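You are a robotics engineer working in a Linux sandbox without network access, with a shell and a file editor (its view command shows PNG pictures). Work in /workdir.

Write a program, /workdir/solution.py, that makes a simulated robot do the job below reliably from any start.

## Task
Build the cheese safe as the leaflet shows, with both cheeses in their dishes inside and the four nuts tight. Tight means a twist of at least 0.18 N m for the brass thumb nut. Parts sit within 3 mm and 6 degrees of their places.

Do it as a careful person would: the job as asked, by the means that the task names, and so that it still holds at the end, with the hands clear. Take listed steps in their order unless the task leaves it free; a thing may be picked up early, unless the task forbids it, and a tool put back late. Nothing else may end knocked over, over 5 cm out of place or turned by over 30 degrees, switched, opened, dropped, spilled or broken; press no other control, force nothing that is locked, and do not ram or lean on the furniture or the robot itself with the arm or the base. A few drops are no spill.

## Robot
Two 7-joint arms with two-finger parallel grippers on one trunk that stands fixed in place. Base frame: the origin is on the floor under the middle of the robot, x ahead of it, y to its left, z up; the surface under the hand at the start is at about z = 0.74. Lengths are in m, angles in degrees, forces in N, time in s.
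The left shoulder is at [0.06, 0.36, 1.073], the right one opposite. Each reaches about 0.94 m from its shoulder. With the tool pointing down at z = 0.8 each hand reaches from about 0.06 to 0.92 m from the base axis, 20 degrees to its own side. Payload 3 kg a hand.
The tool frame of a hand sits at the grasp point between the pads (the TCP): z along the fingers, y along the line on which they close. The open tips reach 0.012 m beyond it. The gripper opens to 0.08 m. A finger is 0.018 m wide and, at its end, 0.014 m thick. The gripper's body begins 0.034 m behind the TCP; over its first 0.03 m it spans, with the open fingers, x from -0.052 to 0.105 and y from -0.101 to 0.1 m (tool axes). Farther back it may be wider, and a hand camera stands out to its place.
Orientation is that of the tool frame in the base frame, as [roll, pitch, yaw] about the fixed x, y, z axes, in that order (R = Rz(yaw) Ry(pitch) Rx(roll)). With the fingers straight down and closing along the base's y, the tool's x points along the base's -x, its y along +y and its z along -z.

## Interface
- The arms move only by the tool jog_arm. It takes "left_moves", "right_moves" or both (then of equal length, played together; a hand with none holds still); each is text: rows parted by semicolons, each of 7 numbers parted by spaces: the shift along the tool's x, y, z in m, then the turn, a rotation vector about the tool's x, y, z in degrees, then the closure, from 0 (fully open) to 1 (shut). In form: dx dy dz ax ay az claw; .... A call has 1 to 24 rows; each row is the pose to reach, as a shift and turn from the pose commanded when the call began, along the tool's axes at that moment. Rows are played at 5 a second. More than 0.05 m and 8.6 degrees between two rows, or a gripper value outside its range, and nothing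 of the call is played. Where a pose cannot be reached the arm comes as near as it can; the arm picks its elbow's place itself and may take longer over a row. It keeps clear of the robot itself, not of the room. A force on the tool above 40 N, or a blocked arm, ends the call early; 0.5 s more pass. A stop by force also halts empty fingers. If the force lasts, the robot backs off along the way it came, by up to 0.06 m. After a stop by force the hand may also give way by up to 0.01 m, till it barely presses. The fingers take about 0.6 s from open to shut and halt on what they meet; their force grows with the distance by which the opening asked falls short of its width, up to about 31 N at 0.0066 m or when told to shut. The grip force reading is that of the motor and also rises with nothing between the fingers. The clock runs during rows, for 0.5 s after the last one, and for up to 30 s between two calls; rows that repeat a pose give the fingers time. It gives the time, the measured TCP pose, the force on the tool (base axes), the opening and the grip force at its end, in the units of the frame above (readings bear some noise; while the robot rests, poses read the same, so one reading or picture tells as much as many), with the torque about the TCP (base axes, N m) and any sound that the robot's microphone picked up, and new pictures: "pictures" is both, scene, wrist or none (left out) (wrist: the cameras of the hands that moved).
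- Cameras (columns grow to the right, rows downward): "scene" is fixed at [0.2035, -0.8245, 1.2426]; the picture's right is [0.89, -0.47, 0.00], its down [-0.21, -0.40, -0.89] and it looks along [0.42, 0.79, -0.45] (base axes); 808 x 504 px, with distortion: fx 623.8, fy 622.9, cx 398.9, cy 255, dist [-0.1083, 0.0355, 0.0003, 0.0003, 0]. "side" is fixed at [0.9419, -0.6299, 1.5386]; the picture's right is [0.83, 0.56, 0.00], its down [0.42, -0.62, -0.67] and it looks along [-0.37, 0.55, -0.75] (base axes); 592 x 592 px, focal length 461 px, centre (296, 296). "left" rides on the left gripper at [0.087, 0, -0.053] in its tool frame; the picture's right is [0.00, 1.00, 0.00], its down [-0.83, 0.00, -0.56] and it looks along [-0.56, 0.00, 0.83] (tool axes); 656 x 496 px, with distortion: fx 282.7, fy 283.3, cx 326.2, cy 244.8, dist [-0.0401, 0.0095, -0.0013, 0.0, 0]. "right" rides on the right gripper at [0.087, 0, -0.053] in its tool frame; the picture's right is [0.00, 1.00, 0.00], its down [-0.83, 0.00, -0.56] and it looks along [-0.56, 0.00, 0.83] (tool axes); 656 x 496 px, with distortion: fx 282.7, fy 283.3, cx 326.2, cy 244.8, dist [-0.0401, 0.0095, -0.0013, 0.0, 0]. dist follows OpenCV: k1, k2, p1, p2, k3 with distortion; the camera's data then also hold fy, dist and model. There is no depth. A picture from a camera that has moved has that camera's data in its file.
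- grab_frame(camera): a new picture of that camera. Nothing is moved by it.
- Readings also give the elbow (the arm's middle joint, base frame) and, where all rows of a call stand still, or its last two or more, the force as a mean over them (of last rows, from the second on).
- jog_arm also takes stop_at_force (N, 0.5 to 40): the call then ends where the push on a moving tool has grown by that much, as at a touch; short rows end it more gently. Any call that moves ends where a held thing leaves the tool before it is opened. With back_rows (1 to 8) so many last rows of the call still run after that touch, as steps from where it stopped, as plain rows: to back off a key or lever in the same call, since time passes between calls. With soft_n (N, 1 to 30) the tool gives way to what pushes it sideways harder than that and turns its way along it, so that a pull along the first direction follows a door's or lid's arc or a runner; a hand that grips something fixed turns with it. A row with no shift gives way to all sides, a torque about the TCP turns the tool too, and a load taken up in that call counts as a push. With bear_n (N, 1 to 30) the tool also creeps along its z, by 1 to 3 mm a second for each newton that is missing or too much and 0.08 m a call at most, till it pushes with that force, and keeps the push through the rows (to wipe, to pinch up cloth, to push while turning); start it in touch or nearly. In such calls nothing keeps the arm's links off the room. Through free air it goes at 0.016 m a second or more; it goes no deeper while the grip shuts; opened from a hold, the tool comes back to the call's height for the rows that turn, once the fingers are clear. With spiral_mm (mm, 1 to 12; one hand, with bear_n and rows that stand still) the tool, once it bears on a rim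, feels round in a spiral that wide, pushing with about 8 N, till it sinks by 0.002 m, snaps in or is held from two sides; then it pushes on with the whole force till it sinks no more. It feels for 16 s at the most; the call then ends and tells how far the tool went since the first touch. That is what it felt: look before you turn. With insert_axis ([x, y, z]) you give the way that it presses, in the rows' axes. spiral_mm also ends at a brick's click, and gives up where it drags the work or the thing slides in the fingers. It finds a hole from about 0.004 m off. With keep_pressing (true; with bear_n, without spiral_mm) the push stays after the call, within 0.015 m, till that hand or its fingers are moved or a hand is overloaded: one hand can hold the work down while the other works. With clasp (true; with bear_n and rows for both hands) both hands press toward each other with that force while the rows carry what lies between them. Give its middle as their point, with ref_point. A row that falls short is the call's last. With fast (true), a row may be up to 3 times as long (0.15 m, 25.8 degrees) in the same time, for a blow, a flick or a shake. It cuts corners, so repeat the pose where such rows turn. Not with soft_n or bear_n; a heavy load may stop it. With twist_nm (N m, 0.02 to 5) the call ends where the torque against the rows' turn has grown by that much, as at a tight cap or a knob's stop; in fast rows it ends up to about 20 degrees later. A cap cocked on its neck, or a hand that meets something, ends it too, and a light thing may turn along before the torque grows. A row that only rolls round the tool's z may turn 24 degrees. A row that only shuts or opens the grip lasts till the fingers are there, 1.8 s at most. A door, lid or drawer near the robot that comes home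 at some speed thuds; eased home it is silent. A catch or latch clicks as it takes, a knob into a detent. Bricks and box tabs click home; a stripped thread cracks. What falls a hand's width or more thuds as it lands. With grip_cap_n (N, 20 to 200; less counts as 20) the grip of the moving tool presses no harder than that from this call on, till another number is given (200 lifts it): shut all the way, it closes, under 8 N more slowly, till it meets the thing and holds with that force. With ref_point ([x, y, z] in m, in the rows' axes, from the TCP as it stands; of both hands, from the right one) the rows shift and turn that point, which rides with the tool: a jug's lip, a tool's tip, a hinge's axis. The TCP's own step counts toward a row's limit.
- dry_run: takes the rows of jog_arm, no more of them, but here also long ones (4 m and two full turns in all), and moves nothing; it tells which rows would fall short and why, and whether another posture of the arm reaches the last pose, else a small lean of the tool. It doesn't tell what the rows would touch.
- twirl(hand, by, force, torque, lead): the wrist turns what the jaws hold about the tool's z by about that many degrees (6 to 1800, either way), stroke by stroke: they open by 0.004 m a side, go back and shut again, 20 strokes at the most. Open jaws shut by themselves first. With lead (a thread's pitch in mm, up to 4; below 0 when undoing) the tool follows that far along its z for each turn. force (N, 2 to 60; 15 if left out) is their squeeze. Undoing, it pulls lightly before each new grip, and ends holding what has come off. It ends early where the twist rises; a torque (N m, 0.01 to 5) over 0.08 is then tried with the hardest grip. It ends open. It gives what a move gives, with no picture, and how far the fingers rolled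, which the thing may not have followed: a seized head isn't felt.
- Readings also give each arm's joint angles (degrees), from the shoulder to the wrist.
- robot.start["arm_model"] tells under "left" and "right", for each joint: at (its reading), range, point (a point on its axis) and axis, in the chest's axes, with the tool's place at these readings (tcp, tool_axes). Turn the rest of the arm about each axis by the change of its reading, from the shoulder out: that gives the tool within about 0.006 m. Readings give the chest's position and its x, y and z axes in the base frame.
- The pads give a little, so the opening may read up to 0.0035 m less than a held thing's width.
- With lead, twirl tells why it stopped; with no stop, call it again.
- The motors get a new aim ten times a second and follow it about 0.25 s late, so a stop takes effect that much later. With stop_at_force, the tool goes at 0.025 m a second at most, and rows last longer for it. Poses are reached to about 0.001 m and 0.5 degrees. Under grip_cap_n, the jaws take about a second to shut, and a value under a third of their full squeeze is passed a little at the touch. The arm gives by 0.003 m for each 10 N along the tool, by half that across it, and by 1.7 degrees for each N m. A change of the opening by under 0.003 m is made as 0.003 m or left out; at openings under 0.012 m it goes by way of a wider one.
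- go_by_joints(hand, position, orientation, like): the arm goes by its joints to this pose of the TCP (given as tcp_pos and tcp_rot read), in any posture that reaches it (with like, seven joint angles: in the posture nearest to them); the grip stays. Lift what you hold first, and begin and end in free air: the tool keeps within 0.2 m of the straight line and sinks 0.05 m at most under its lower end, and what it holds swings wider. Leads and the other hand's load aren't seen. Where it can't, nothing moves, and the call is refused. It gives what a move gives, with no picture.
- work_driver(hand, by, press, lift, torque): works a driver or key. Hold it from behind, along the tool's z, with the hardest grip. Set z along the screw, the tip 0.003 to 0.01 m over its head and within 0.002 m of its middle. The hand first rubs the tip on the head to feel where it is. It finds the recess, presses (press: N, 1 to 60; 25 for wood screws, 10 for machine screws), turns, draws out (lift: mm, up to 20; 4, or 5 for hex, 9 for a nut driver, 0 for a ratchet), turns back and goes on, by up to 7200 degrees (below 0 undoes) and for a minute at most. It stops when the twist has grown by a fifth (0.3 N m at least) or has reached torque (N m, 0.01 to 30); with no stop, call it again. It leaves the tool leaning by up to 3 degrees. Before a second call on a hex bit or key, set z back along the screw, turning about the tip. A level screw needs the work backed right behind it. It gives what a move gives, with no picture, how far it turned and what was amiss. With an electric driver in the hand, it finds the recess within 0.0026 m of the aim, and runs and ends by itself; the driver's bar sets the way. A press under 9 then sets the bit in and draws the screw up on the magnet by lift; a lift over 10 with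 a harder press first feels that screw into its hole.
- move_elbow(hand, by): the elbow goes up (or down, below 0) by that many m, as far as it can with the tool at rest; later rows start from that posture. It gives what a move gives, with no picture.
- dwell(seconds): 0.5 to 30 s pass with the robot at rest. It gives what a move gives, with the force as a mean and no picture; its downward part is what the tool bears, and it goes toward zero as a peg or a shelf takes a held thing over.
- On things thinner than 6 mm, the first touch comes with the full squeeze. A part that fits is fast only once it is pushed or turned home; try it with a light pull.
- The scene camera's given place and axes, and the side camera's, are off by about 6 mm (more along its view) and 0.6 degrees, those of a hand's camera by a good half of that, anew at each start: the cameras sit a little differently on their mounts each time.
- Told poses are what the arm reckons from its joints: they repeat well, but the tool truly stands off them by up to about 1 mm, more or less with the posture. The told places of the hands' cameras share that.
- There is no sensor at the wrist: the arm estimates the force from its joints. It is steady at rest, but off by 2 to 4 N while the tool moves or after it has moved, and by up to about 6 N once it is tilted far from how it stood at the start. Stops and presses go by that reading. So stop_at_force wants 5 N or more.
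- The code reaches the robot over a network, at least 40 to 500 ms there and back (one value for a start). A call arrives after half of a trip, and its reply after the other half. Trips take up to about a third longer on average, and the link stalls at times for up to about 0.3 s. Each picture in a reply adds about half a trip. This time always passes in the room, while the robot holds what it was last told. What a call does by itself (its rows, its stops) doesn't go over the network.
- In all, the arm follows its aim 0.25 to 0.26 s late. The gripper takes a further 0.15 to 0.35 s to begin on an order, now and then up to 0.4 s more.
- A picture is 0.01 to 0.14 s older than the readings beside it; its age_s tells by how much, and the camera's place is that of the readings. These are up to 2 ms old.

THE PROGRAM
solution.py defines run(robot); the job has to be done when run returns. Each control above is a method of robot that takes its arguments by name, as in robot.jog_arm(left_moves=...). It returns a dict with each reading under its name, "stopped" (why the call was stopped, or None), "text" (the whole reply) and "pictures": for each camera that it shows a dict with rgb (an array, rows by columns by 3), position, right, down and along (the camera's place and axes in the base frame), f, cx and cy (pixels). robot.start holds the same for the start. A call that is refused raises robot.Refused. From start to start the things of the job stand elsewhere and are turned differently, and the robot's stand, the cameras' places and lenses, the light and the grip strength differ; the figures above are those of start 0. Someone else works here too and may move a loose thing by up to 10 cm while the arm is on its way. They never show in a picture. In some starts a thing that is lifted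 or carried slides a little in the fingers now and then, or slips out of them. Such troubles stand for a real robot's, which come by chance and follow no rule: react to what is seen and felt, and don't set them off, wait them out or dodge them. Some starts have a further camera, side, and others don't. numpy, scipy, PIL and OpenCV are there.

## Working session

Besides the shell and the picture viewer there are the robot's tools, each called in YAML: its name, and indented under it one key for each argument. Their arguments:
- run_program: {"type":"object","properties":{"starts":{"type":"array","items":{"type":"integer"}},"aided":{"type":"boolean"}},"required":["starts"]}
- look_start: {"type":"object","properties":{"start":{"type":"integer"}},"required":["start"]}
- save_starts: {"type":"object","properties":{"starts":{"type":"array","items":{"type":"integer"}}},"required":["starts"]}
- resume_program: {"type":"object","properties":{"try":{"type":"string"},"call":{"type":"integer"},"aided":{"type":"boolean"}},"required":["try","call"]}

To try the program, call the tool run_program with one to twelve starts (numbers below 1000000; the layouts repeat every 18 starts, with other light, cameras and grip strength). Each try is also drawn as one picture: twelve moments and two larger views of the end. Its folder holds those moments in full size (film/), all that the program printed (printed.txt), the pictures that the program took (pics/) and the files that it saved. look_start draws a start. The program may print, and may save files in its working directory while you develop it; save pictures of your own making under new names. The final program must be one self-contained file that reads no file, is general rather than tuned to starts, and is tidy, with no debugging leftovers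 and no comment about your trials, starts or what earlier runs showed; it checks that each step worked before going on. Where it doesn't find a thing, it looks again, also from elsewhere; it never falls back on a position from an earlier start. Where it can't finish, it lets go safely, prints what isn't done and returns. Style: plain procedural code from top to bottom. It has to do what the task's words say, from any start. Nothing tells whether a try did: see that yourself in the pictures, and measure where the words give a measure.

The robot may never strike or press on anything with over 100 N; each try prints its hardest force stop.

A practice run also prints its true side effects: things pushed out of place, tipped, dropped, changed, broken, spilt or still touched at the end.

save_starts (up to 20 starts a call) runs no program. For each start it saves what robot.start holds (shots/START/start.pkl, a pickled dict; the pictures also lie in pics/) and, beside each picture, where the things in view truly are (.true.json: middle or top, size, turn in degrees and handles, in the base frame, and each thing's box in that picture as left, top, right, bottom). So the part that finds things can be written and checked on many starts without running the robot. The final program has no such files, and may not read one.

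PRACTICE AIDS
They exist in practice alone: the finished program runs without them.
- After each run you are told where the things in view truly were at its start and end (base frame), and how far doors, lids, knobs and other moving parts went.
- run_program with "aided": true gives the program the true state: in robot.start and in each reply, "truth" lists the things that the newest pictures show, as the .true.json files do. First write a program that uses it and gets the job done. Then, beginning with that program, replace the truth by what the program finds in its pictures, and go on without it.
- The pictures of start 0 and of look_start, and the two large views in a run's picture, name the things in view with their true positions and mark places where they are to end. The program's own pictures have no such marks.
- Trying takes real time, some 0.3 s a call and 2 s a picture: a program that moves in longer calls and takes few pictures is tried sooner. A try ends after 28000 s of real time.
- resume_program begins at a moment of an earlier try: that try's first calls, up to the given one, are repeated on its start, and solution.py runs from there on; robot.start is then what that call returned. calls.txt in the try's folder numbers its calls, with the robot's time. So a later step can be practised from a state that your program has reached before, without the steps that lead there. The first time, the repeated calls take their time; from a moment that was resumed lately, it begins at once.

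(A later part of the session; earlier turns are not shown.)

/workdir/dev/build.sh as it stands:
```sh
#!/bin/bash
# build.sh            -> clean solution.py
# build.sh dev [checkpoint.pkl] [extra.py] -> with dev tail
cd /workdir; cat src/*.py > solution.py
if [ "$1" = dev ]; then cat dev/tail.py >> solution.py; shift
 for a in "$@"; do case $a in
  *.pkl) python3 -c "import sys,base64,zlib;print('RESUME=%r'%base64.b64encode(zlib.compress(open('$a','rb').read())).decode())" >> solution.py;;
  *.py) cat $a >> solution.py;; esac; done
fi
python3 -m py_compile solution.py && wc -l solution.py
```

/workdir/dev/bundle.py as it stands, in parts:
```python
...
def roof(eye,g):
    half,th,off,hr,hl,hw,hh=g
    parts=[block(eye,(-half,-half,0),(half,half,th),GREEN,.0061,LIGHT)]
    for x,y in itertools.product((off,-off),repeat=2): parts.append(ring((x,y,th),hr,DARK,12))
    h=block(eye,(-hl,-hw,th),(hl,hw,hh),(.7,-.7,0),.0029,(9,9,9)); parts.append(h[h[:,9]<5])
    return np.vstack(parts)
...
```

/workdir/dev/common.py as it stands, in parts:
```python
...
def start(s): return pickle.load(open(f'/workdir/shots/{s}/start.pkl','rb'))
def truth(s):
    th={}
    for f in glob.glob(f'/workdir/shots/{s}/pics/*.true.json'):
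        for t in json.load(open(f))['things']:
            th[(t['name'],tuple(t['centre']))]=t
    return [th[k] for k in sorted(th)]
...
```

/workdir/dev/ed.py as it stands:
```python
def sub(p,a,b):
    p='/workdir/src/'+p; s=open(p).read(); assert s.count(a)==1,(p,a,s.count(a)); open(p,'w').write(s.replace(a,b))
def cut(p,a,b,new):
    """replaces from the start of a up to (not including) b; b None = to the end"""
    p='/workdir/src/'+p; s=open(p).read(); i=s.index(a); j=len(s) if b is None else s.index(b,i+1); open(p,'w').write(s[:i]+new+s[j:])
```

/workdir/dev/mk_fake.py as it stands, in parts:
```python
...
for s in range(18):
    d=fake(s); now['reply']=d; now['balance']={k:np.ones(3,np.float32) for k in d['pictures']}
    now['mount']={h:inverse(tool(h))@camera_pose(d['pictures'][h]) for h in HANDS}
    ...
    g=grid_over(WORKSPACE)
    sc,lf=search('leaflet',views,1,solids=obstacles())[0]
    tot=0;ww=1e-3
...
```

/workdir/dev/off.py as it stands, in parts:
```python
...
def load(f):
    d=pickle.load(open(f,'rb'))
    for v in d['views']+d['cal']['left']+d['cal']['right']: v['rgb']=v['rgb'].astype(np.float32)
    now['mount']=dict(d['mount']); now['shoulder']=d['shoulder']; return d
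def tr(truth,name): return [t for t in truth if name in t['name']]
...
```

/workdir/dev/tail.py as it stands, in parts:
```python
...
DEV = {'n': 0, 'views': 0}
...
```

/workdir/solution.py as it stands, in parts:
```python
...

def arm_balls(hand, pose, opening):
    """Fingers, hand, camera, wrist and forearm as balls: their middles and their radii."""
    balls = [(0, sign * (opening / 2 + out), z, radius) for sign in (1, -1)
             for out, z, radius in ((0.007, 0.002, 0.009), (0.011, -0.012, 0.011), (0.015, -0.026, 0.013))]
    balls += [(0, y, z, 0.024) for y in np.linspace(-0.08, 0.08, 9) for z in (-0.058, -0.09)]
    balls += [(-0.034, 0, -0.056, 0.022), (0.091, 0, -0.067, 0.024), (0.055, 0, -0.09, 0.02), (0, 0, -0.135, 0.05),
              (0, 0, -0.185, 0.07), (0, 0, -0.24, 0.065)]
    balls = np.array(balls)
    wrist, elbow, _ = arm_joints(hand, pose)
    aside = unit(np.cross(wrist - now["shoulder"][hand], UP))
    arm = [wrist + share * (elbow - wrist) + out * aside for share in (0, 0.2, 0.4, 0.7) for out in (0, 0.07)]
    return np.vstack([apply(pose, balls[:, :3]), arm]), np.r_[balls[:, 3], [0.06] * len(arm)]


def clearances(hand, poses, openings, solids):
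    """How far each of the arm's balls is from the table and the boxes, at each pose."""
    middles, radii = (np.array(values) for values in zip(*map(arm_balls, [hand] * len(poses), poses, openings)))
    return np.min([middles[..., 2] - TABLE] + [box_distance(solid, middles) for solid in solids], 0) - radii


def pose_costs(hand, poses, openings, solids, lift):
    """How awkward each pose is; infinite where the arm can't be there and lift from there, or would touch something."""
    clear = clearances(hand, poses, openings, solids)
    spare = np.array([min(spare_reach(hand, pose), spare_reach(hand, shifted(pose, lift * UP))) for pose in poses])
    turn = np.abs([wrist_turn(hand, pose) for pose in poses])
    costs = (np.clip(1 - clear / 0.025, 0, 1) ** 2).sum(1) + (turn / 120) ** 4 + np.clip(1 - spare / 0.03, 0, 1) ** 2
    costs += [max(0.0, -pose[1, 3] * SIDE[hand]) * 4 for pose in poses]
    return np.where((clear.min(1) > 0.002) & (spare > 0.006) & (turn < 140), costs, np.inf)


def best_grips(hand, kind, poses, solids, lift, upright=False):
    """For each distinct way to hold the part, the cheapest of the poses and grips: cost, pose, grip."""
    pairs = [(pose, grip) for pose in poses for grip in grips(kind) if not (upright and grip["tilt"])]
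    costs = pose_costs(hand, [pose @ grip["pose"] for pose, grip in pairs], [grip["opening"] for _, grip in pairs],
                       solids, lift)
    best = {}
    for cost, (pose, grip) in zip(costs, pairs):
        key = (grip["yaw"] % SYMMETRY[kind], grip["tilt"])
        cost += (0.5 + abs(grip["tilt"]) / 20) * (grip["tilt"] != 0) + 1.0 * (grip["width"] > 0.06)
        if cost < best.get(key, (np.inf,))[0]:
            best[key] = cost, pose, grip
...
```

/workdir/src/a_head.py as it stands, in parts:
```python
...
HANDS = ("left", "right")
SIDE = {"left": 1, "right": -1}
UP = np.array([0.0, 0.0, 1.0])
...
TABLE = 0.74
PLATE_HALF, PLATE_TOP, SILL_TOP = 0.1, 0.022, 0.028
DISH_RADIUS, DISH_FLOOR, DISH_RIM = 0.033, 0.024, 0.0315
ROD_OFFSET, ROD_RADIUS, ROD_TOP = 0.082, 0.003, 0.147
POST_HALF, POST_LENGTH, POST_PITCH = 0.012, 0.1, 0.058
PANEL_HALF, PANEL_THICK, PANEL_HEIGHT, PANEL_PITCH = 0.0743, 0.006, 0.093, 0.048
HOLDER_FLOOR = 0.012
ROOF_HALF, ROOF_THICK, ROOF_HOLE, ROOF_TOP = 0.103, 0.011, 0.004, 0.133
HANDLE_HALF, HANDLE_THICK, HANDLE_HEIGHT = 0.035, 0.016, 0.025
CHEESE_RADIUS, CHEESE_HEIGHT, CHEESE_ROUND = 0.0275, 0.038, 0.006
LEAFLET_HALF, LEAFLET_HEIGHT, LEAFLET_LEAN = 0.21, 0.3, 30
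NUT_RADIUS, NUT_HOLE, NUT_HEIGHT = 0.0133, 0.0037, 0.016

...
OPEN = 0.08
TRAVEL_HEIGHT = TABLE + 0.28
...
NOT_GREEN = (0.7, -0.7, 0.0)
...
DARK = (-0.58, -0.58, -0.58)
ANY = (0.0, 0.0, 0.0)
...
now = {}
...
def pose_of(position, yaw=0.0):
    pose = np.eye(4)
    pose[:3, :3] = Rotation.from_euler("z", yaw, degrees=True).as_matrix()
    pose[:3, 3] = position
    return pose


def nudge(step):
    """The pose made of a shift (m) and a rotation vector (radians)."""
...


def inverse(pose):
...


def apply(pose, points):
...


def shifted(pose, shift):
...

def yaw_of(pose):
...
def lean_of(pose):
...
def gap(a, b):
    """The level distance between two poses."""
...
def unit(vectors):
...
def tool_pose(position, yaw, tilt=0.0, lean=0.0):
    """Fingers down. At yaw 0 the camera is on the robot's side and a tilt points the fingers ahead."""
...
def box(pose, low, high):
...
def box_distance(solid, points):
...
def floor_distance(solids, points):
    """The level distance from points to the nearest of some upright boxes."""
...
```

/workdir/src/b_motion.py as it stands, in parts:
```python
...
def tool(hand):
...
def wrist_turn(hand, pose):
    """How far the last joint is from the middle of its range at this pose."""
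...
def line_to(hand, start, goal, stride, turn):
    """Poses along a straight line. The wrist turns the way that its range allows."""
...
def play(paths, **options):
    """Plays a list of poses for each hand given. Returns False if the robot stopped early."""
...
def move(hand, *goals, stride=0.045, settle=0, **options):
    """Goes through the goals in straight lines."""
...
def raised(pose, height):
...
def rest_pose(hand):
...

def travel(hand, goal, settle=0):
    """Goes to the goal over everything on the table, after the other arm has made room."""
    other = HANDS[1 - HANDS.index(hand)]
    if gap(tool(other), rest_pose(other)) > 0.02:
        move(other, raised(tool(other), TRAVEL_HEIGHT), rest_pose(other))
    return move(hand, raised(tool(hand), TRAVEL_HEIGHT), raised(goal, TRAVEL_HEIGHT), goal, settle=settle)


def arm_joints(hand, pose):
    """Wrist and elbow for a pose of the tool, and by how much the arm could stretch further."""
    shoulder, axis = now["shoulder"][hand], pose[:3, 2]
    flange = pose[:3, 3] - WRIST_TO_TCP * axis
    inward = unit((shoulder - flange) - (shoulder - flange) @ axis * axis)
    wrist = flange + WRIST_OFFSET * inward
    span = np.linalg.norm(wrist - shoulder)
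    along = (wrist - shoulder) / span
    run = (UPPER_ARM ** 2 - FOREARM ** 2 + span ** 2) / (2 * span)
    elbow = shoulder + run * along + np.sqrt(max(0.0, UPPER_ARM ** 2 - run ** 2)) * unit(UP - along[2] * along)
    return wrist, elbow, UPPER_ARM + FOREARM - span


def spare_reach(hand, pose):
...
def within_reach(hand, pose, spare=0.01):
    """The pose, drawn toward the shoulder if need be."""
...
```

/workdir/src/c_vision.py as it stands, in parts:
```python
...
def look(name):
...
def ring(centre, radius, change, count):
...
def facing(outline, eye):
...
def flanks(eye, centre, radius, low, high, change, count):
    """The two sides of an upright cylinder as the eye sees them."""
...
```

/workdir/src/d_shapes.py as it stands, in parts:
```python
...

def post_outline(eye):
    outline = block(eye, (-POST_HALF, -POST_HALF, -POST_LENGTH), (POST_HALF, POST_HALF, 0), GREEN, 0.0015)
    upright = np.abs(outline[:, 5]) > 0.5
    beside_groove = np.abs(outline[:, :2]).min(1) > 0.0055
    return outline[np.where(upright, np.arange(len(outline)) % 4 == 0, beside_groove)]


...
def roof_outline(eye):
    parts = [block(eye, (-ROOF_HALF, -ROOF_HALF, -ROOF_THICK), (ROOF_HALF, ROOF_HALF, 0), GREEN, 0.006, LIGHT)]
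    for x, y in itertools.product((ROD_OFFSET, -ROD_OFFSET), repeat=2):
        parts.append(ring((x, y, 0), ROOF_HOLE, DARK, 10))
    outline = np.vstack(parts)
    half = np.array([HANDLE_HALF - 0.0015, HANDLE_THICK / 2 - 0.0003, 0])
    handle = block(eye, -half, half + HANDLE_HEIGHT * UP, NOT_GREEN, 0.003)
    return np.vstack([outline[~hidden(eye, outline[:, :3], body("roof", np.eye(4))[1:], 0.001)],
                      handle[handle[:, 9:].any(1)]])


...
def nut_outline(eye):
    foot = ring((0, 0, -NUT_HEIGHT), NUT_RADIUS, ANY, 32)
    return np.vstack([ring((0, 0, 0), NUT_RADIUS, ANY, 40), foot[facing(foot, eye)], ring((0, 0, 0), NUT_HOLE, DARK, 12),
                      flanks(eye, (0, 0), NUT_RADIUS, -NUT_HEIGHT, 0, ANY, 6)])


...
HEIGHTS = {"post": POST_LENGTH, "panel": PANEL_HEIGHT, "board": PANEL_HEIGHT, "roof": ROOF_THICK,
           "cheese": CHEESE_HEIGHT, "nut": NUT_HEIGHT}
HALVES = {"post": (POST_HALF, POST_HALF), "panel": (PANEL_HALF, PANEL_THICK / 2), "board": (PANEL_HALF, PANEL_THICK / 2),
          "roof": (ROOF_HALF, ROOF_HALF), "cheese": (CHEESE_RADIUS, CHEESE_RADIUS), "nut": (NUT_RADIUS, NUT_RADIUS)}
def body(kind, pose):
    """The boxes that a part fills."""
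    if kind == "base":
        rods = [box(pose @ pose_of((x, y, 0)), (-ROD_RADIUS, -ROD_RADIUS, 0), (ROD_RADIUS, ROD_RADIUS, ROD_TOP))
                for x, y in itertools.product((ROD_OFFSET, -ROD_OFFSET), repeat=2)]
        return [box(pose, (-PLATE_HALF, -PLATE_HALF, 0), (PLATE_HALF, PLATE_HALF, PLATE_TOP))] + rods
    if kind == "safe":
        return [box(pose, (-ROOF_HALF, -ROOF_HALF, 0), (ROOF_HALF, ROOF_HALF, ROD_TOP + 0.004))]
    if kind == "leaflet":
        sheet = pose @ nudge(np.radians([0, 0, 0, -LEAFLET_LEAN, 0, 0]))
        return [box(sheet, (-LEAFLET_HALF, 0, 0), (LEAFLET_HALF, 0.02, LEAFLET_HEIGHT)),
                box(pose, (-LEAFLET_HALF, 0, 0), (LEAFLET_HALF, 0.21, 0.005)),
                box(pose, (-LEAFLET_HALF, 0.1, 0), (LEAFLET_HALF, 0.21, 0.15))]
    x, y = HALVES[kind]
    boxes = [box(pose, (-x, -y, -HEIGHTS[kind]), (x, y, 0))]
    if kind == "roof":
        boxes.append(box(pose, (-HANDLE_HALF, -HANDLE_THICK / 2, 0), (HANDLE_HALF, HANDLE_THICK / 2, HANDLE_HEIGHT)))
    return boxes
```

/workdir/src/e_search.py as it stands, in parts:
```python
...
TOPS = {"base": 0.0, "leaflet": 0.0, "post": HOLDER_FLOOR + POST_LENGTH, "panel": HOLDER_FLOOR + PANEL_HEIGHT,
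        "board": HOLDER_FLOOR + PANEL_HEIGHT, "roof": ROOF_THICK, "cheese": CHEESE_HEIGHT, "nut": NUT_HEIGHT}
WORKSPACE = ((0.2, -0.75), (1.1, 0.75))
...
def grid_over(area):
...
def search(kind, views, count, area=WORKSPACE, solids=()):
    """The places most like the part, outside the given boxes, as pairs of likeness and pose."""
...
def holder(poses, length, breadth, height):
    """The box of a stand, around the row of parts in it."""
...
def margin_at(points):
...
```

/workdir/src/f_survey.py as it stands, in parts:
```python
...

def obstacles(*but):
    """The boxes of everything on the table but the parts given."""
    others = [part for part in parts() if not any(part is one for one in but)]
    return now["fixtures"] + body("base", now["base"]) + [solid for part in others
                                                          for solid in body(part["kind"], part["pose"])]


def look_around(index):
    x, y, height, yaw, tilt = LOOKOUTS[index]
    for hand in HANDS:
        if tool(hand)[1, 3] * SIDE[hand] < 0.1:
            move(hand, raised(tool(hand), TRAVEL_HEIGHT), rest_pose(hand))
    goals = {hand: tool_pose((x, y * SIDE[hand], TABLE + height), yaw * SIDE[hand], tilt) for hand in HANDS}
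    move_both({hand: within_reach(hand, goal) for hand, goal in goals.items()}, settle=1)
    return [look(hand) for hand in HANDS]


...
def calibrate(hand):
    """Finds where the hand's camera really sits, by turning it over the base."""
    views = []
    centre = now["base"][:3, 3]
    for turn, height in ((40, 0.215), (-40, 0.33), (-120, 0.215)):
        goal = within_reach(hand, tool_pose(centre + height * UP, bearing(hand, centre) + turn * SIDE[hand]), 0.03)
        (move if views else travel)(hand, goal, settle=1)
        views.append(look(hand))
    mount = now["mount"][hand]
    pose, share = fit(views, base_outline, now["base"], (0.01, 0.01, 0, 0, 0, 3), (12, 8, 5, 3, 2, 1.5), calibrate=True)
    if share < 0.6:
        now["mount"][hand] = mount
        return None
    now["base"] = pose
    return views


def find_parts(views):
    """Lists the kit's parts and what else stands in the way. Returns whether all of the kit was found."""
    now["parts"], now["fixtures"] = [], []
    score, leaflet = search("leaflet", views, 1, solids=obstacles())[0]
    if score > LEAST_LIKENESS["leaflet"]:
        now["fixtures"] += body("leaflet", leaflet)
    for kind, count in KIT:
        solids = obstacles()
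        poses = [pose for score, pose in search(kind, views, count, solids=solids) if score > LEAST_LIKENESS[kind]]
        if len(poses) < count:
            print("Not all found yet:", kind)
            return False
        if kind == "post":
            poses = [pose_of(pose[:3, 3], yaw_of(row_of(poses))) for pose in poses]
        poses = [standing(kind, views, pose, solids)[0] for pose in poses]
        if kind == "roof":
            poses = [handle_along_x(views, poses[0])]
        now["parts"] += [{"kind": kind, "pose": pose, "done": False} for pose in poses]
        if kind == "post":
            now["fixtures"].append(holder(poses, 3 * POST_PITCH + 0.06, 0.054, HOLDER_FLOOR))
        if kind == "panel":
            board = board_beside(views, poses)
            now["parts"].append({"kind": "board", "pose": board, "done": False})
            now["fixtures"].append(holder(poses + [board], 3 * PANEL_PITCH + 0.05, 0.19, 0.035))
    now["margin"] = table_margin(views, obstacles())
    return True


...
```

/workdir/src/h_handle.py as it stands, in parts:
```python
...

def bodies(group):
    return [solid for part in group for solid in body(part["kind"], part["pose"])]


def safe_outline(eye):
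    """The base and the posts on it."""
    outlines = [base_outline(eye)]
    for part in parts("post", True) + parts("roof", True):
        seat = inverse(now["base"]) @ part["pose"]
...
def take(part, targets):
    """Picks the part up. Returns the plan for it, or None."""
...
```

resume_program:
  try: "runs/011_start8"
  call: 232
  aided: true

```text
start 8: the program ran to its end; ended at 646 s after 7 calls; force stops 0; side effects: none; picture: runs/012_start8/film.png
truly, at the start (base frame, m): cheese safe base middle [0.411, 0.037, 0.813], turned 110.0 degrees; corner post middle [0.442, 0.409, 0.802], turned -90.0 degrees; corner post middle [0.442, 0.351, 0.802], turned -90.0 degrees; corner post middle [0.441, 0.293, 0.802], turned 0.0 degrees; corner post middle [0.441, 0.235, 0.802], turned 90.0 degrees; gauze panel middle [0.633, 0.308, 0.798], turned -118.0 degrees; gauze panel middle [0.676, 0.286, 0.798], turned -118.0 degrees; gauze panel middle [0.718, 0.264, 0.798], turned -118.0 degrees; back board middle [0.761, 0.242, 0.798], turned -118.0 degrees; small cured cheese middle [0.684, 0.071, 0.759], turned -109.0 degrees; small cured cheese middle [0.467, -0.361, 0.759], turned 70.0 degrees; cheese safe roof middle [0.659, -0.282, 0.758], turned -100.0 degrees; brass thumb nut middle [0.64, -0.449, 0.748], turned 22.0 degrees; brass thumb nut middle [0.358, -0.157, 0.748], turned -41.0 degrees; brass thumb nut middle [0.728, -0.126, 0.748], turned -31.0 degrees; brass thumb nut middle [0.635, -0.027, 0.748], turned -93.0 degrees
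truly, at the end (base frame, m): cheese safe base middle [0.41, 0.034, 0.813], turned 110.0 degrees; corner post middle [0.305, 0.083, 0.812], turned -70.0 degrees; corner post middle [0.459, 0.14, 0.812], turned -164.0 degrees; corner post middle [0.362, -0.071, 0.812], turned 21.0 degrees; corner post middle [0.516, -0.014, 0.812], turned 111.0 degrees; gauze panel middle [0.334, 0.006, 0.814], turned -70.0 degrees; gauze panel middle [0.439, -0.042, 0.814], turned -160.0 degrees; gauze panel middle [0.382, 0.112, 0.814], turned -159.0 degrees; back board middle [0.508, 0.072, 0.768], turned -7.0 degrees; small cured cheese middle [0.398, 0.065, 0.783], turned -119.0 degrees; small cured cheese middle [0.421, 0.002, 0.783], turned 121.0 degrees; cheese safe roof middle [0.41, 0.034, 0.88], turned -69.0 degrees; brass thumb nut middle [0.64, -0.449, 0.748], turned 22.0 degrees; brass thumb nut middle [0.361, -0.071, 0.88], turned 86.0 degrees; brass thumb nut middle [0.728, -0.126, 0.748], turned -31.0 degrees; brass thumb nut middle [0.635, -0.027, 0.748], turned -93.0 degrees
   [227] twirl STOPPED: the twist at the wrist rose to the torque asked for
['time: 581.2', 'right_tcp_pos: [0.3625, -0.0705, 0.8881]', 'right_tcp_rot: [180.0, 0.5, 153.1]', 'right_ft_force: [-2.2, 0.7, 0.9]', 'right_mean force: [-2.15, 0.63, 0.98]', 'right_torque: [0.1, -0.32, 0.09]', 'right_gripper_width: 0.0391', 'right_grip_force: 0.1', 'stops so far: 1, the hardest at 57 N', 'fingers rolled: 149.0', 'strokes: 3', 'stopped: the twist at the wrist rose to the torque asked for']
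[[0.362, -0.07, 0.88, 89.0, 0]]
   [229] twirl STOPPED: the twist at the wrist rose to the torque asked for
['time: 618.9', 'right_tcp_pos: [0.3623, -0.0709, 0.8885]', 'right_tcp_rot: [-179.8, -0.2, -163.4]', 'right_ft_force: [0.6, -1.1, -1.1]', 'right_mean force: [0.71, -1.13, -1.04]', 'right_torque: [0.29, -0.07, 0.03]', 'right_gripper_width: 0.0389', 'right_grip_force: 0.0', 'stops so far: 1, the hardest at 57 N', 'fingers rolled: 195.0', 'strokes: 5', 'stopped: the twist at the wrist rose to the torque asked for']
[[0.361, -0.071, 0.88, 87.0, 0]]
   [231] twirl STOPPED: the twist at the wrist rose to the torque asked for
['time: 644.5', 'right_tcp_pos: [0.362, -0.0715, 0.8885]', 'right_tcp_rot: [-179.9, -0.3, 150.1]', 'right_ft_force: [0.6, 0.8, 2.1]', 'right_mean force: [0.68, 0.76, 2.12]', 'right_torque: [-0.13, -0.02, 0.08]', 'right_gripper_width: 0.0391', 'right_grip_force: 0.2', 'stops so far: 1, the hardest at 57 N', 'fingers rolled: 102.0', 'strokes: 4', 'stopped: the twist at the wrist rose to the torque asked for']
[[0.361, -0.071, 0.88, 86.0, 0]]
END t=646 calls 233 views 3
```

```bash
cd /workdir && cat > dev/e3.py <<'E'
def rep(r,h):
    now['reply']=r; t=r['text']
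    print([l for l in t.split('\n') if not l.startswith(('left_','chest','right_joint','right_elb','right_mean','right_grip','stops so'))])
def resumed(robot):
    hand='right'
    for tq in (0.3,0.4,0.55):
        rep(robot.twirl(hand=hand,by=200,lead=1.0,torque=tq,force=40),hand); look(hand); print([t['centre']+[t['yaw'],t['tilt']] for t in DEV.get('truth',[]) if 'nut' in t['name'] and t['centre'][2]>.8 or 'base' in t['name']])
    move(hand,shifted(tool(hand),(0,0,.1)))
E
dev/build.sh dev runs/010_start8/cp226.pkl dev/e3.py; tail -7 runs/012_start8/calls.txt
```

```text
1203 solution.py
233 581.2 s twirl
234 581.3 s grab_frame
235 618.9 s twirl
236 618.9 s grab_frame
237 644.5 s twirl
238 644.6 s grab_frame
239 645.8 s jog_arm
```

resume_program:
  try: "runs/012_start8"
  call: 234
  aided: true

```text
start 8: the program ran to its end; ended at 629 s after 7 calls; force stops 0; side effects: none; picture: runs/013_start8/film.png
truly, at the start (base frame, m): cheese safe base middle [0.411, 0.037, 0.813], turned 110.0 degrees; corner post middle [0.442, 0.409, 0.802], turned -90.0 degrees; corner post middle [0.442, 0.351, 0.802], turned -90.0 degrees; corner post middle [0.441, 0.293, 0.802], turned 0.0 degrees; corner post middle [0.441, 0.235, 0.802], turned 90.0 degrees; gauze panel middle [0.633, 0.308, 0.798], turned -118.0 degrees; gauze panel middle [0.676, 0.286, 0.798], turned -118.0 degrees; gauze panel middle [0.718, 0.264, 0.798], turned -118.0 degrees; back board middle [0.761, 0.242, 0.798], turned -118.0 degrees; small cured cheese middle [0.684, 0.071, 0.759], turned -109.0 degrees; small cured cheese middle [0.467, -0.361, 0.759], turned 70.0 degrees; cheese safe roof middle [0.659, -0.282, 0.758], turned -100.0 degrees; brass thumb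 nut middle [0.64, -0.449, 0.748], turned 22.0 degrees; brass thumb nut middle [0.358, -0.157, 0.748], turned -41.0 degrees; brass thumb nut middle [0.728, -0.126, 0.748], turned -31.0 degrees; brass thumb nut middle [0.635, -0.027, 0.748], turned -93.0 degrees
truly, at the end (base frame, m): cheese safe base middle [0.41, 0.035, 0.813], turned 110.0 degrees; corner post middle [0.305, 0.084, 0.812], turned -70.0 degrees; corner post middle [0.459, 0.14, 0.812], turned -164.0 degrees; corner post middle [0.361, -0.071, 0.812], turned 21.0 degrees; corner post middle [0.516, -0.014, 0.812], turned 111.0 degrees; gauze panel middle [0.334, 0.006, 0.814], turned -70.0 degrees; gauze panel middle [0.439, -0.042, 0.814], turned -160.0 degrees; gauze panel middle [0.382, 0.112, 0.814], turned -159.0 degrees; back board middle [0.508, 0.072, 0.768], turned -7.0 degrees; small cured cheese middle [0.398, 0.065, 0.783], turned -119.0 degrees; small cured cheese middle [0.421, 0.002, 0.783], turned 121.0 degrees; cheese safe roof middle [0.41, 0.034, 0.88], turned -69.0 degrees; brass thumb nut middle [0.64, -0.449, 0.748], turned 22.0 degrees; brass thumb nut middle [0.361, -0.07, 0.88], turned 73.0 degrees; brass thumb nut middle [0.728, -0.126, 0.748], turned -31.0 degrees; brass thumb nut middle [0.635, -0.027, 0.748], turned -93.0 degrees
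   [227] twirl STOPPED: the twist at the wrist rose to the torque asked for
['time: 593.9', 'right_tcp_pos: [0.3626, -0.0707, 0.8882]', 'right_tcp_rot: [-180.0, 0.5, 145.3]', 'right_ft_force: [0.0, 0.8, -0.3]', 'right_torque: [-0.01, 0.09, 0.21]', 'fingers rolled: 2.0', 'strokes: 2', 'stopped: the twist at the wrist rose to the torque asked for']
[[0.41, 0.035, 0.813, 110.0, 0], [0.362, -0.07, 0.88, 77.0, 0]]
   [229] twirl STOPPED: the twist at the wrist rose to the torque asked for
['time: 606.7', 'right_tcp_pos: [0.3627, -0.0709, 0.8882]', 'right_tcp_rot: [180.0, 0.5, 143.6]', 'right_ft_force: [1.0, 1.1, 1.1]', 'right_torque: [-0.11, 0.14, 0.26]', 'fingers rolled: 1.0', 'strokes: 2', 'stopped: the twist at the wrist rose to the torque asked for']
[[0.41, 0.035, 0.813, 110.0, 0], [0.362, -0.07, 0.88, 76.0, 0]]
   [231] twirl {'hand': 'right', 'by': 200, 'lead': 1.0, 'torque': 0.55, 'force': 40}: time: 627.7
['time: 627.7', 'right_tcp_pos: [0.3623, -0.0716, 0.8883]', 'right_tcp_rot: [179.8, 0.6, 124.3]', 'right_ft_force: [0.9, 0.1, 0.4]', 'right_torque: [0.0, -0.01, 0.09]', 'fingers rolled: 200.0', 'strokes: 2']
[[0.41, 0.035, 0.813, 110.0, 0], [0.361, -0.07, 0.88, 73.0, 0]]
END t=629 calls 233 views 3
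```

```bash
cd /workdir
cat > /tmp/ed1.py <<'E'
exec(open('/workdir/dev/ed.py').read())
sub('a_head.py','0.103, 0.011, 0.004, 0.133','0.103, 0.01, 0.004, 0.132')
sub('a_head.py','0.035, 0.016, 0.025','0.035, 0.016, 0.026')
sub('a_head.py','NUT_RADIUS, NUT_HOLE, NUT_HEIGHT = 0.0133, 0.0037, 0.016','NUT_RADIUS, NUT_HOLE, NUT_HEIGHT, NUT_KNURL = 0.0133, 0.0037, 0.016, 0.012\nNUT_THREAD, NUT_PITCH = 0.007, 0.001')
sub('d_shapes.py','foot = ring((0, 0, -NUT_HEIGHT)','foot = ring((0, 0, -NUT_KNURL)')
sub('d_shapes.py','NUT_RADIUS, -NUT_HEIGHT, 0, ANY, 6)','NUT_RADIUS, -NUT_KNURL, 0, ANY, 6)')
sub('d_shapes.py','def post_outline(eye):','''def tips_outline(eye):
    """The rods' ends over the roof."""
    parts = []
    for corner in CORNERS:
        top = ring(corner + ROD_TOP * UP, ROD_RADIUS - 0.0007, NOT_GREEN, 10)
        parts += [top[~facing(top, eye)],
                  flanks(eye, corner[:2], ROD_RADIUS, ROD_TOP - 0.009, ROD_TOP - 0.001, NOT_GREEN, 8)]
    return np.vstack(parts)


def post_outline(eye):''')
sub('a_head.py','POST_HALF, POST_LENGTH','CORNERS = ROD_OFFSET * np.array([(1, 1, 0), (-1, 1, 0), (-1, -1, 0), (1, -1, 0)])\nPOST_HALF, POST_LENGTH')
cut('d_shapes.py','    for x, y in itertools.product((ROD_OFFSET, -ROD_OFFSET), repeat=2):\n        parts.append(ring','    half = np.array([HANDLE','    outline = np.vstack(parts + [ring(corner, ROOF_HOLE, DARK, 10) for corner in CORNERS])\n')
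cut('d_shapes.py','        rods = [box(pose @','        return [box(pose, (-PLATE','''        rods = [box(pose @ pose_of(corner), (-ROD_RADIUS, -ROD_RADIUS, 0), (ROD_RADIUS, ROD_RADIUS, ROD_TOP))
                for corner in CORNERS]
''')
sub('f_survey.py','''    score, leaflet = search("leaflet", views, 1, solids=obstacles())[0]''','''    beside = now["base"][1, 3]
    score, leaflet = search("leaflet", views, 1, ((0.15, beside - 0.4), (1.2, beside + 0.4)), obstacles())[0]''')
sub('f_survey.py','''def obstacles(*but):
    """The boxes of everything on the table but the parts given."""
    others = [part for part in parts() if not any(part is one for one in but)]
    return now["fixtures"] + body("base", now["base"]) + [solid for part in others
                                                          for solid in body(part["kind"], part["pose"])]
''','''def bodies(group):
    return [solid for part in group for solid in body(part["kind"], part["pose"])]


def obstacles(but=None):
    """The boxes of everything on the table but the part given."""
    return now["fixtures"] + body("base", now["base"]) + bodies(part for part in parts() if part is not but)
''')
# travel with clearance
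cut('b_motion.py','def travel(','def arm_joints','')
open('/workdir/src/b_motion.py','a').write('''def arm_balls(hand, pose, opening):
    """Fingers, hand, camera, wrist and forearm as balls: their middles and their radii."""
    balls = [(0, sign * (opening / 2 + out), z, radius) for sign in (1, -1)
             for out, z, radius in ((0.007, 0.002, 0.009), (0.011, -0.012, 0.011), (0.015, -0.026, 0.013))]
    balls += [(0, y, z, 0.024) for y in np.linspace(-0.08, 0.08, 9) for z in (-0.058, -0.09)]
    balls += [(-0.034, 0, -0.056, 0.022), (0.091, 0, -0.067, 0.024), (0.055, 0, -0.09, 0.02), (0, 0, -0.135, 0.05),
              (0, 0, -0.185, 0.07), (0, 0, -0.24, 0.065)]
    balls = np.array(balls)
    wrist, elbow, _ = arm_joints(hand, pose)
    aside = unit(np.cross(wrist - now["shoulder"][hand], UP))
    arm = [wrist + share * (elbow - wrist) + out * aside for share in (0, 0.2, 0.4, 0.7) for out in (0, 0.07)]
    return np.vstack([apply(pose, balls[:, :3]), arm]), np.r_[balls[:, 3], [0.06] * len(arm)]


def clearances(hand, poses, openings, solids):
    """How far each of the arm's balls is from the table and the boxes, at each pose."""
    middles, radii = (np.array(values) for values in zip(*map(arm_balls, [hand] * len(poses), poses, openings)))
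    return np.min([middles[..., 2] - TABLE] + [box_distance(solid, middles) for solid in solids], 0) - radii


def make_room(hand):
    """Sends the other arm to its resting place."""
    other = HANDS[1 - HANDS.index(hand)]
    if gap(tool(other), rest_pose(other)) > 0.02:
        go_over(other, rest_pose(other))


def go_over(hand, goal, settle=0, load=((0, 0, 0),)):
    """Goes to the goal over everything on the table. The load is points, in the tool's frame, of what it carries."""
    for height in TRAVEL_HEIGHT + 0.03 * np.arange(5):
        ends = [within_reach(hand, raised(pose, height)) for pose in (tool(hand), goal)]
        path = line_to(hand, *ends, 0.03, 8.0)
        carried = np.array([apply(pose, load) for pose in path])
        if (clearances(hand, path, [OPEN] * len(path), now["fixtures"]).min() > 0.02
                and all(box_distance(solid, carried).min() > 0.03 for solid in now["fixtures"])):
            break
    return move(hand, *ends, goal, settle=settle)


def travel(hand, goal, load=((0, 0, 0),)):
    make_room(hand)
    return go_over(hand, goal, 1, load)


''')
sub('f_survey.py','''        (move if views else travel)(hand, goal, settle=1)
''','''        make_room(hand)
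        move(hand, raised(tool(hand), 0 if views else TRAVEL_HEIGHT), raised(goal, 0 if views else TRAVEL_HEIGHT), goal,
             settle=1)
''')
sub('f_survey.py','''            move(hand, raised(tool(hand), TRAVEL_HEIGHT), rest_pose(hand))''','''            go_over(hand, rest_pose(hand))''')
E
python3 /tmp/ed1.py
cat > src/g_plan.py <<'E'
# ---------------------------------------------------------------- choosing how to hold a part

# For each kind: how far under its top the TCP goes, the turn after which the part looks the same, and how far it
# has to go straight up to come free.
GRIP_DEPTH = {"cheese": 0.014, "post": 0.005, "panel": 0.008, "board": 0.008, "roof": -0.017, "nut": 0.001}
SYMMETRY = {"cheese": 15, "post": 360, "panel": 180, "board": 180, "roof": 180, "nut": 15}
LIFT = {"cheese": 0.05, "post": 0.13, "panel": 0.11, "board": 0.11, "roof": 0.05, "nut": 0.05}
FLAT = ("panel", "board")
TILTS = (0, 12, -12, 24, -24, 34, -34, 44, -44)
# The slots of the rack have this much play.
LEANS = (0, 3, -3, 6, -6, 9, -9)


def grips(kind):
    """The ways to hold a part, each with the tool's pose in the part's frame and the width between the pads."""
    if kind in ("cheese", "nut"):
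        widths = {yaw: 2 * HALVES[kind][0] for yaw in range(0, 360, 15)}
    elif kind == "post":
        widths = {yaw: 2 * POST_HALF for yaw in range(0, 360, 90)}
    elif kind == "roof":
        widths = {0: HANDLE_THICK, 180: HANDLE_THICK, 90: 2 * HANDLE_HALF, 270: 2 * HANDLE_HALF}
    else:
        widths = {0: PANEL_THICK, 180: PANEL_THICK}
    ways = []
    for yaw, tilt, offset in itertools.product(widths, TILTS, (0, 0.04, -0.04) if kind in FLAT else (0,)):
        height = 0.002 * (tilt != 0) - GRIP_DEPTH[kind]
        ways.append({"yaw": yaw, "tilt": tilt, "offset": offset, "width": widths[yaw],
                     "opening": min(OPEN, widths[yaw] + (0.016 if kind == "post" else 0.025)),
                     "cost": (0.5 + abs(tilt) / 20) * (tilt != 0) + 1.0 * (offset != 0) + 1.0 * (widths[yaw] > 0.06),
                     "pose": pose_of((0, 0, 0), yaw) @ tool_pose((offset, 0, height), 0, tilt)})
    return ways


def pose_costs(hand, poses, openings, solids, lift):
    """How awkward each pose is; infinite where the arm can't be there and lift from there, or would touch something."""
    clear = clearances(hand, poses, openings, solids)
    spare = np.array([min(spare_reach(hand, pose), spare_reach(hand, shifted(pose, lift * UP))) for pose in poses])
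    turn = np.abs([wrist_turn(hand, pose) for pose in poses])
    costs = (np.clip(1 - clear / 0.025, 0, 1) ** 2).sum(1) + (turn / 120) ** 4 + np.clip(1 - spare / 0.03, 0, 1) ** 2
    costs += [max(0.0, -pose[1, 3] * SIDE[hand]) * 4 for pose in poses]
    return np.where((clear.min(1) > 0.002) & (spare > 0.005) & (turn < 140), costs, np.inf)


def best_grips(hand, kind, poses, solids):
    """For each distinct way to hold the part, the cheapest of the poses and grips: cost, pose, grip."""
    pairs = list(itertools.product(poses, grips(kind)))
    costs = pose_costs(hand, [pose @ grip["pose"] for pose, grip in pairs], [grip["opening"] for _, grip in pairs],
                       solids, LIFT[kind])
    best = {}
    for cost, (pose, grip) in zip(costs, pairs):
        key = (grip["yaw"] % SYMMETRY[kind], grip["tilt"], grip["offset"])
        cost += grip["cost"] + (lean_of(pose) / 3) ** 2
        if cost < best.get(key, (np.inf,))[0]:
            best[key] = cost, pose, grip
    return best


def plan_for(part, targets, solids=None):
    """The best hand and grip to carry the part to one of the targets, or None."""
    kind, plans = part["kind"], []
    solids = obstacles(part) if solids is None else solids
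    leaning = [part["pose"] @ nudge(np.radians([0, 0, 0, lean, 0, 0])) for lean in (LEANS if kind in FLAT else (0,))]
    for hand in HANDS:
        picks = best_grips(hand, kind, leaning, solids)
        puts = best_grips(hand, kind, targets, solids) if picks and targets else {}
        for key in picks.keys() & puts.keys():
            (pick_cost, pose, grip), (put_cost, target, turned) = picks[key], puts[key]
            plans.append({"cost": pick_cost + put_cost, "hand": hand, "grip": grip, "held": inverse(grip["pose"]),
                          "pick": inverse(part["pose"]) @ pose @ grip["pose"],
                          "target": target @ pose_of((0, 0, 0), turned["yaw"] - grip["yaw"])})
    return min(plans, key=lambda plan: plan["cost"], default=None)


def seats(kind):
    """Where the parts of a kind belong, in the base's frame."""
    quarters = [pose_of((0, 0, 0), 90 * quarter) for quarter in range(4)]
    if kind == "cheese":
        return [pose_of((sign * DISH_RADIUS, 0, DISH_FLOOR + CHEESE_HEIGHT)) for sign in (1, -1)]
    if kind == "post":
        return [turn @ pose_of((-ROD_OFFSET, -ROD_OFFSET, PLATE_TOP + POST_LENGTH)) for turn in quarters]
    if kind == "roof":
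        return [pose_of((0, 0, ROOF_TOP))]
    if kind == "nut":
        return [pose_of(corner + (ROOF_TOP + NUT_HEIGHT + NUT_THREAD) * UP) for corner in CORNERS]
    return [turn @ pose_of((0, ROD_OFFSET, SILL_TOP + PANEL_HEIGHT)) for turn in quarters[::2 if kind == "board" else 1]]


def free_seats(kind):
    taken = [part["pose"] for part in parts(done=True) if HALVES[part["kind"]] == HALVES[kind]]
    return [now["base"] @ seat for seat in seats(kind) if all(gap(now["base"] @ seat, pose) > 0.02 for pose in taken)]


# ---------------------------------------------------------------- choosing places on the table

def footprint(half):
    """Points that cover a square."""
    steps = np.linspace(-half, half, 2 * int(half / 0.02) + 3)
    return np.array([(x, y, 0) for x, y in itertools.product(steps, steps)])


def swept(shift):
    """The boxes that the base fills as it slides by this much."""
    shares = np.linspace(0, 1, int(np.linalg.norm(shift) / 0.02) + 2)
    return [body("safe", shifted(now["base"], share * shift))[0] for share in shares]


def in_the_way(shift):
    """The parts on the table that the base would brush as it slides by this much."""
    path = swept(shift)
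    return [part for part in parts(done=False) if part["kind"] in ("cheese", "roof", "nut") and shift.any() and
            floor_distance(path, apply(part["pose"], footprint(0.85 * HALVES[part["kind"]][0]))).min()
            < min(0.012, floor_distance(path[:1], apply(part["pose"], footprint(0.85 * HALVES[part["kind"]][0]))).min()
                  - 0.001)]


def best_shift():
    """How to slide the base so that both hands reach its rods, at the least trouble."""
    plate = apply(now["base"], footprint(PLATE_HALF))
    least = min(0.015, floor_distance(now["fixtures"], plate).min() - 0.001)
    options = []
    for x, y in itertools.product(np.arange(-15, 6) * 0.02, np.arange(-15, 16) * 0.02):
        shift = np.array([x, y, 0])
        rods = apply(now["base"], CORNERS) + shift
        spans = np.array([np.linalg.norm((rods - now["shoulder"][hand])[:, :2], axis=1) for hand in HANDS])
        room = min([0.14] + [box_distance(solid, rods + 0.2 * UP).min() for solid in now["fixtures"]])
        cost = (8 * np.linalg.norm(shift) + 1.0 * shift.any() + 100 * max(0.0, spans.max() - 0.765)
                + 100 * max(0.0, 0.36 - spans.min()) + 200 * (0.14 - room))
        options.append((cost, shift))
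    best = np.inf, np.zeros(3)
    for cost, shift in sorted(options, key=lambda option: option[0]):
        path = plate + np.linspace(0, 1, 16)[:, None, None] * shift
        if cost < best[0] and (not shift.any() or floor_distance(now["fixtures"], path).min() > least
                               and margin_at(path[-1]).min() > 0.03):
            cost += sum(8 if part["kind"] == "roof" else 1.5 for part in in_the_way(shift))
            best = min(best, (cost, shift), key=lambda option: option[0])
    return best[1]


def free_spots(part, keep_clear=()):
    """Some places on the table, near the part, from which it will be easy to take."""
    kind = part["kind"]
    size = np.hypot(*HALVES[kind])
    grid = grid_over(WORKSPACE)[::10, ::10].reshape(-1, 3)
    solids = obstacles(part) + body("safe", now["base"]) + list(keep_clear)
    tall = [(frame, half) for frame, half in solids if frame[2, 3] + half[2] > TABLE + 0.05]
    spans = np.min([np.linalg.norm((grid - now["shoulder"][hand])[:, :2], axis=1) for hand in HANDS], 0)
    costs = (np.linalg.norm((grid - part["pose"][:3, 3])[:, :2], axis=1) + 5 * np.maximum(0, np.abs(spans - 0.54) - 0.16)
             + 5 * np.maximum(0, 0.11 - floor_distance(tall, grid)) + 5 * np.maximum(0, 0.1 - margin_at(grid)))
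    costs[(floor_distance(solids, grid) < size + 0.035) | (margin_at(grid) < size + 0.02)] = np.inf
    spots = []
    while len(spots) < 3 and np.isfinite(costs.min()):
        spot = grid[np.argmin(costs)]
        spots.append(pose_of(spot + HEIGHTS[kind] * UP, yaw_of(part["pose"])))
        costs[np.linalg.norm(grid - spot, axis=1) < 0.06] = np.inf
    return spots


def out_of_reach_later(part, shift):
    """Whether the part could hardly be taken once the safe stands, slid by this much."""
    base = shifted(now["base"], shift)
    staying = [other for other in parts(done=False) if other["kind"] in ("roof", "nut") and other is not part]
    solids = now["fixtures"] + body("safe", base) + bodies(staying)
    plan = plan_for(part, [shifted(base @ seat, 0.03 * UP) for seat in seats(part["kind"])], solids)
    return plan is None or plan["cost"] > 12


E
cat > dev/fake.py <<'E'
# fills `now` from the truth of a saved start (for planning tests)
exec(open('/workdir/dev/off.py').read())
sys.path.insert(0,'/workdir/dev')
import common,os
def fake(s,leaf=True):
    T=common.truth(s); d=common.start(s)
    now['shoulder']={h:np.array(d['arm_model'][h]['point'][0])+d['chest position'] for h in HANDS}
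    now['parts']=[]; now['fixtures']=[]
    for k,n in {'post':'post','panel':'gauze','roof':'roof','cheese':'cured','nut':'nut','board':'back'}.items():
        for t in tr(T,n): now['parts'].append(dict(kind=k,pose=pose_of((*t['centre'][:2],TABLE+TOPS[k]),t['yaw']),done=False))
    t=tr(T,'base')[0]; now['base']=pose_of((*t['centre'][:2],TABLE),t['yaw'])
    now['fixtures']+=[holder([p['pose'] for p in parts('post')],3*POST_PITCH+.06,.054,HOLDER_FLOOR),holder([p['pose'] for p in parts('panel')+parts('board')],3*PANEL_PITCH+.05,.19,.035)]
    if leaf:
        sc,lf,m=pickle.load(open('/workdir/dev/leaf.pkl','rb'))[s]; now['fixtures']+=body('leaflet',lf)
        g=grid_over(WORKSPACE); now['margin']=np.minimum(np.minimum(g[...,0]-.24,1.0-g[...,0]),.55-np.abs(g[...,1]))
    return d
E
sed -i "s/d=fake(s);/d=fake(s,False);/; s/sc,lf=search('leaflet',views,1,solids=obstacles())\[0\]/b=now['base'][1,3]; sc,lf=search('leaflet',views,1,((0.15,b-.4),(1.2,b+.4)),obstacles())[0]; print(s,round(sc,2),lf[:2,3],yaw_of(lf))/" dev/mk_fake.py; python3 dev/mk_fake.py
cat > dev/x4.py <<'E'
exec(open('/workdir/dev/fake.py').read())
for s in map(int,sys.argv[1:]) if sys.argv[1:] else range(18):
    fake(s); out=[]; t0=time.time()
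    shift=best_shift(); out.append('shift %.2f %.2f -> %.2f %.2f'%(*shift[:2],*(now['base'][:2,3]+shift[:2])))
    def relay(p,keep,why):
        pl=plan_for(p,free_spots(p,keep)); out.append('[%s %s %s]'%(why,p['kind'],'--' if pl is None else '%.0f %.2f'%(pl['cost'],gap(p['pose'],pl['target']))))
        if pl: p['pose']=pl['target']
    for p in in_the_way(shift): relay(p,swept(shift),'way')
    now['base']=shifted(now['base'],shift)
    for p in parts('roof')+parts('nut'):
        if out_of_reach_later(p,np.zeros(3)): relay(p,(),'later')
    for kind in ('cheese','post','board','panel','roof','nut'):
        for p in parts(kind):
            pl=plan_for(p,free_seats(kind))
            if pl is None: out.append(kind+':--'); continue
            g=pl['grip']; lean=lean_of(pl['pick']@pl['held'])
            out.append('%s:%s%s%s%s/%.0f'%(kind[:2],pl['hand'][0],g['tilt'] or '','o' if g['offset'] else '','L%.0f'%lean if lean>1 else '',pl['cost'])); p['pose']=pl['target']; p['done']=True
    print(s,' '.join(out),round(time.time()-t0,1))
E
python3 dev/x4.py
```

```text
0 0.68 [0.956 0.023] -87.99999999999999
1 0.75 [0.42  0.123] 88.0
2 0.86 [0.832 0.01 ] -84.00000000000003
3 0.7 [ 0.908 -0.087] -87.99999999999999
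4 0.68 [ 0.15  -0.125] -87.99999999999999
5 0.73 [0.858 0.034] -87.99999999999999
6 0.66 [0.15  0.033] -87.99999999999999
7 0.73 [0.84  0.008] -91.99999999999999
8 0.7 [ 0.832 -0.087] -91.99999999999999
9 0.77 [0.858 0.07 ] -91.99999999999999
10 0.78 [ 0.952 -0.048] -87.99999999999999
11 0.74 [0.858 0.013] -87.99999999999999
12 0.72 [0.898 0.06 ] -87.99999999999999
13 0.69 [0.15  0.145] -91.99999999999999
14 0.8 [ 0.83  -0.038] -87.99999999999999
15 0.82 [ 0.898 -0.023] -91.99999999999999
16 0.82 [ 0.86  -0.016] -91.99999999999999
17 0.71 [ 0.89  -0.134] -91.99999999999999
0 shift -0.06 0.00 -> 0.59 0.02 [later nut --] ch:r/1 ch:r/1 po:l/2 po:l/3 po:l/2 po:l/3 bo:l24oL3/10 pa:l/1 pa:l/2 pa:l/1 ro:r/0 nu:r/2 nu:r/2 nu:r24/6 nut:-- 3.2
1 shift -0.10 -0.04 -> 0.59 0.02 [way nut 3 0.35] ch:l/1 ch:l12/3 po:r/3 po:r/2 po:r/2 po:r/3 bo:r/2 pa:r/1 pa:r/2 pa:r/1 ro:l/1 nu:r/2 nu:l/2 nu:l/2 nu:l/2 3.6
2 shift -0.02 -0.06 -> 0.59 -0.02 ch:r/1 ch:r/1 po:l/2 po:l/3 po:l/3 po:l/3 bo:l/1 pa:l/2 pa:l/2 pa:l/1 ro:r/0 nu:r12/4 nu:r/2 nu:r12/5 nu:r/3 3.4
3 shift -0.14 0.00 -> 0.55 -0.07 [way cheese 1 0.17] [later nut --] ch:r/1 ch:r/1 po:l/3 po:l/2 po:l/4 po:l/3 bo:lL3/3 pa:l/2 pa:l/2 pa:l/1 ro:r/0 nu:r/2 nu:r/2 nu:r/2 nut:-- 3.5
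4 shift -0.12 -0.08 -> 0.62 -0.01 [way nut 3 0.24] [later nut --] ch:r/1 ch:r/1 po:l/2 po:l/3 po:l/3 po:l/2 bo:l/2 pa:l/1 pa:l/2 pa:l/1 ro:r24/6 nut:-- nu:l/2 nu:r12/5 nu:r/2 3.6
5 shift -0.14 0.00 -> 0.55 0.04 [way nut 4 0.20] ch:r/1 ch:r/1 po:l/2 po:l/3 po:l/3 po:l/2 bo:l/2 pa:l/1 pa:l/1 pa:l/1 ro:r/1 nu:r/2 nu:r12/4 nu:l/2 nu:r/3 4.1
6 shift -0.14 -0.20 -> 0.58 0.02 [way cheese 1 0.30] [way nut 5 0.36] [way nut 7 0.37] ch:r/1 ch:l/1 po:l/2 po:l/3 po:l/2 po:l/3 bo:l/2 pa:l/2 pa:l/2 pa:l/1 ro:r/0 nu:r/2 nu:r/2 nu:r/3 nu:l-12/4 4.6
7 shift -0.04 -0.02 -> 0.52 0.08 ch:r/1 ch:r/1 po:l/2 po:l/2 po:l/2 po:l/2 bo:l/1 pa:l/2 pa:l/1 pa:l/1 ro:r/1 nu:r/2 nu:r/2 nu:r/3 nu:l12/4 3.9
8 shift 0.00 0.00 -> 0.41 0.04 ch:r/1 ch:l/1 po:l/2 po:l/2 po:l/3 po:l/4 bo:l/1 pa:l/1 pa:l/2 pa:l/1 ro:r/0 nu:r/2 nu:r/2 nu:r/3 nu:r/3 3.9
9 shift -0.08 -0.04 -> 0.56 0.07 [way cheese 1 0.13] ch:l/1 ch:r/1 po:l/2 po:l/3 po:l/2 po:l/2 bo:l/1 pa:l/1 pa:l/2 pa:l/1 ro:r/1 nu:r/3 nu:r/2 nu:l12/5 nu:l/2 4.2
10 shift -0.10 0.00 -> 0.58 -0.02 [way cheese 1 0.12] ch:r/1 ch:r/1 po:l/2 po:l/3 po:l/3 po:l/2 bo:l-24L6/10 pa:l/2 pa:l/2 pa:l/1 ro:r/0 nu:r/2 nu:r/2 nu:r12/4 nu:r-34/8 3.6
11 shift 0.00 0.00 -> 0.49 0.02 ch:r/1 ch:l-12/3 po:l/2 po:l/3 po:l/3 po:l/2 bo:l/1 pa:l/1 pa:l/2 pa:l/1 ro:r/0 nu:r/2 nu:r/2 nu:l/2 nu:r/2 4.1
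12 shift -0.04 -0.04 -> 0.55 0.06 ch:r/1 ch:r/1 po:l/2 po:l/3 po:l/3 po:l/2 bo:l/1 pa:l/1 pa:l/2 pa:l/1 ro:r/1 nu:r/2 nu:r/2 nu:r/3 nu:l12/4 3.8
13 shift -0.02 0.04 -> 0.59 -0.00 [later nut 5 0.44] ch:r/1 ch:r/1 po:l/3 po:l/3 po:l/3 po:l/3 bo:l/1 pa:l/1 pa:l/2 pa:l/1 ro:r/0 nu:r/2 nu:r/2 nu:l/2 nu:r/3 3.5
14 shift -0.10 0.02 -> 0.58 -0.02 [way nut 3 0.16] ch:r/1 ch:r/1 po:l/2 po:l/3 po:l/3 po:l/2 bo:l/2 pa:l/2 pa:l/2 pa:l/1 ro:r/1 nu:r/2 nu:r/2 nu:r/2 nu:l/2 4.1
15 shift 0.00 0.00 -> 0.49 -0.01 [later nut --] ch:r/1 ch:l/1 po:l/2 po:l/3 po:l/2 po:l/3 bo:l/1 pa:l/2 pa:l/2 pa:l/1 ro:r/0 nu:r/2 nu:r/2 nu:r/2 nut:-- 3.3
16 shift 0.00 0.00 -> 0.44 -0.09 ch:r/1 ch:r/1 po:l/3 po:l/3 po:l/4 po:l/3 bo:l/2 pa:l/2 pa:l/2 pa:l/1 ro:r/0 nu:r/2 nu:r12/5 nu:r/2 nu:r12/4 3.6
17 shift -0.10 0.04 -> 0.57 -0.04 [way cheese 1 0.17] [later nut --] ch:r/1 ch:r/1 po:l/2 po:l/3 po:l/3 po:l/3 bo:l/2 pa:l/2 pa:l/2 pa:l/1 ro:r/0 nu:r/2 nu:r/2 nu:r/2 nu:l12/5 4.1
```

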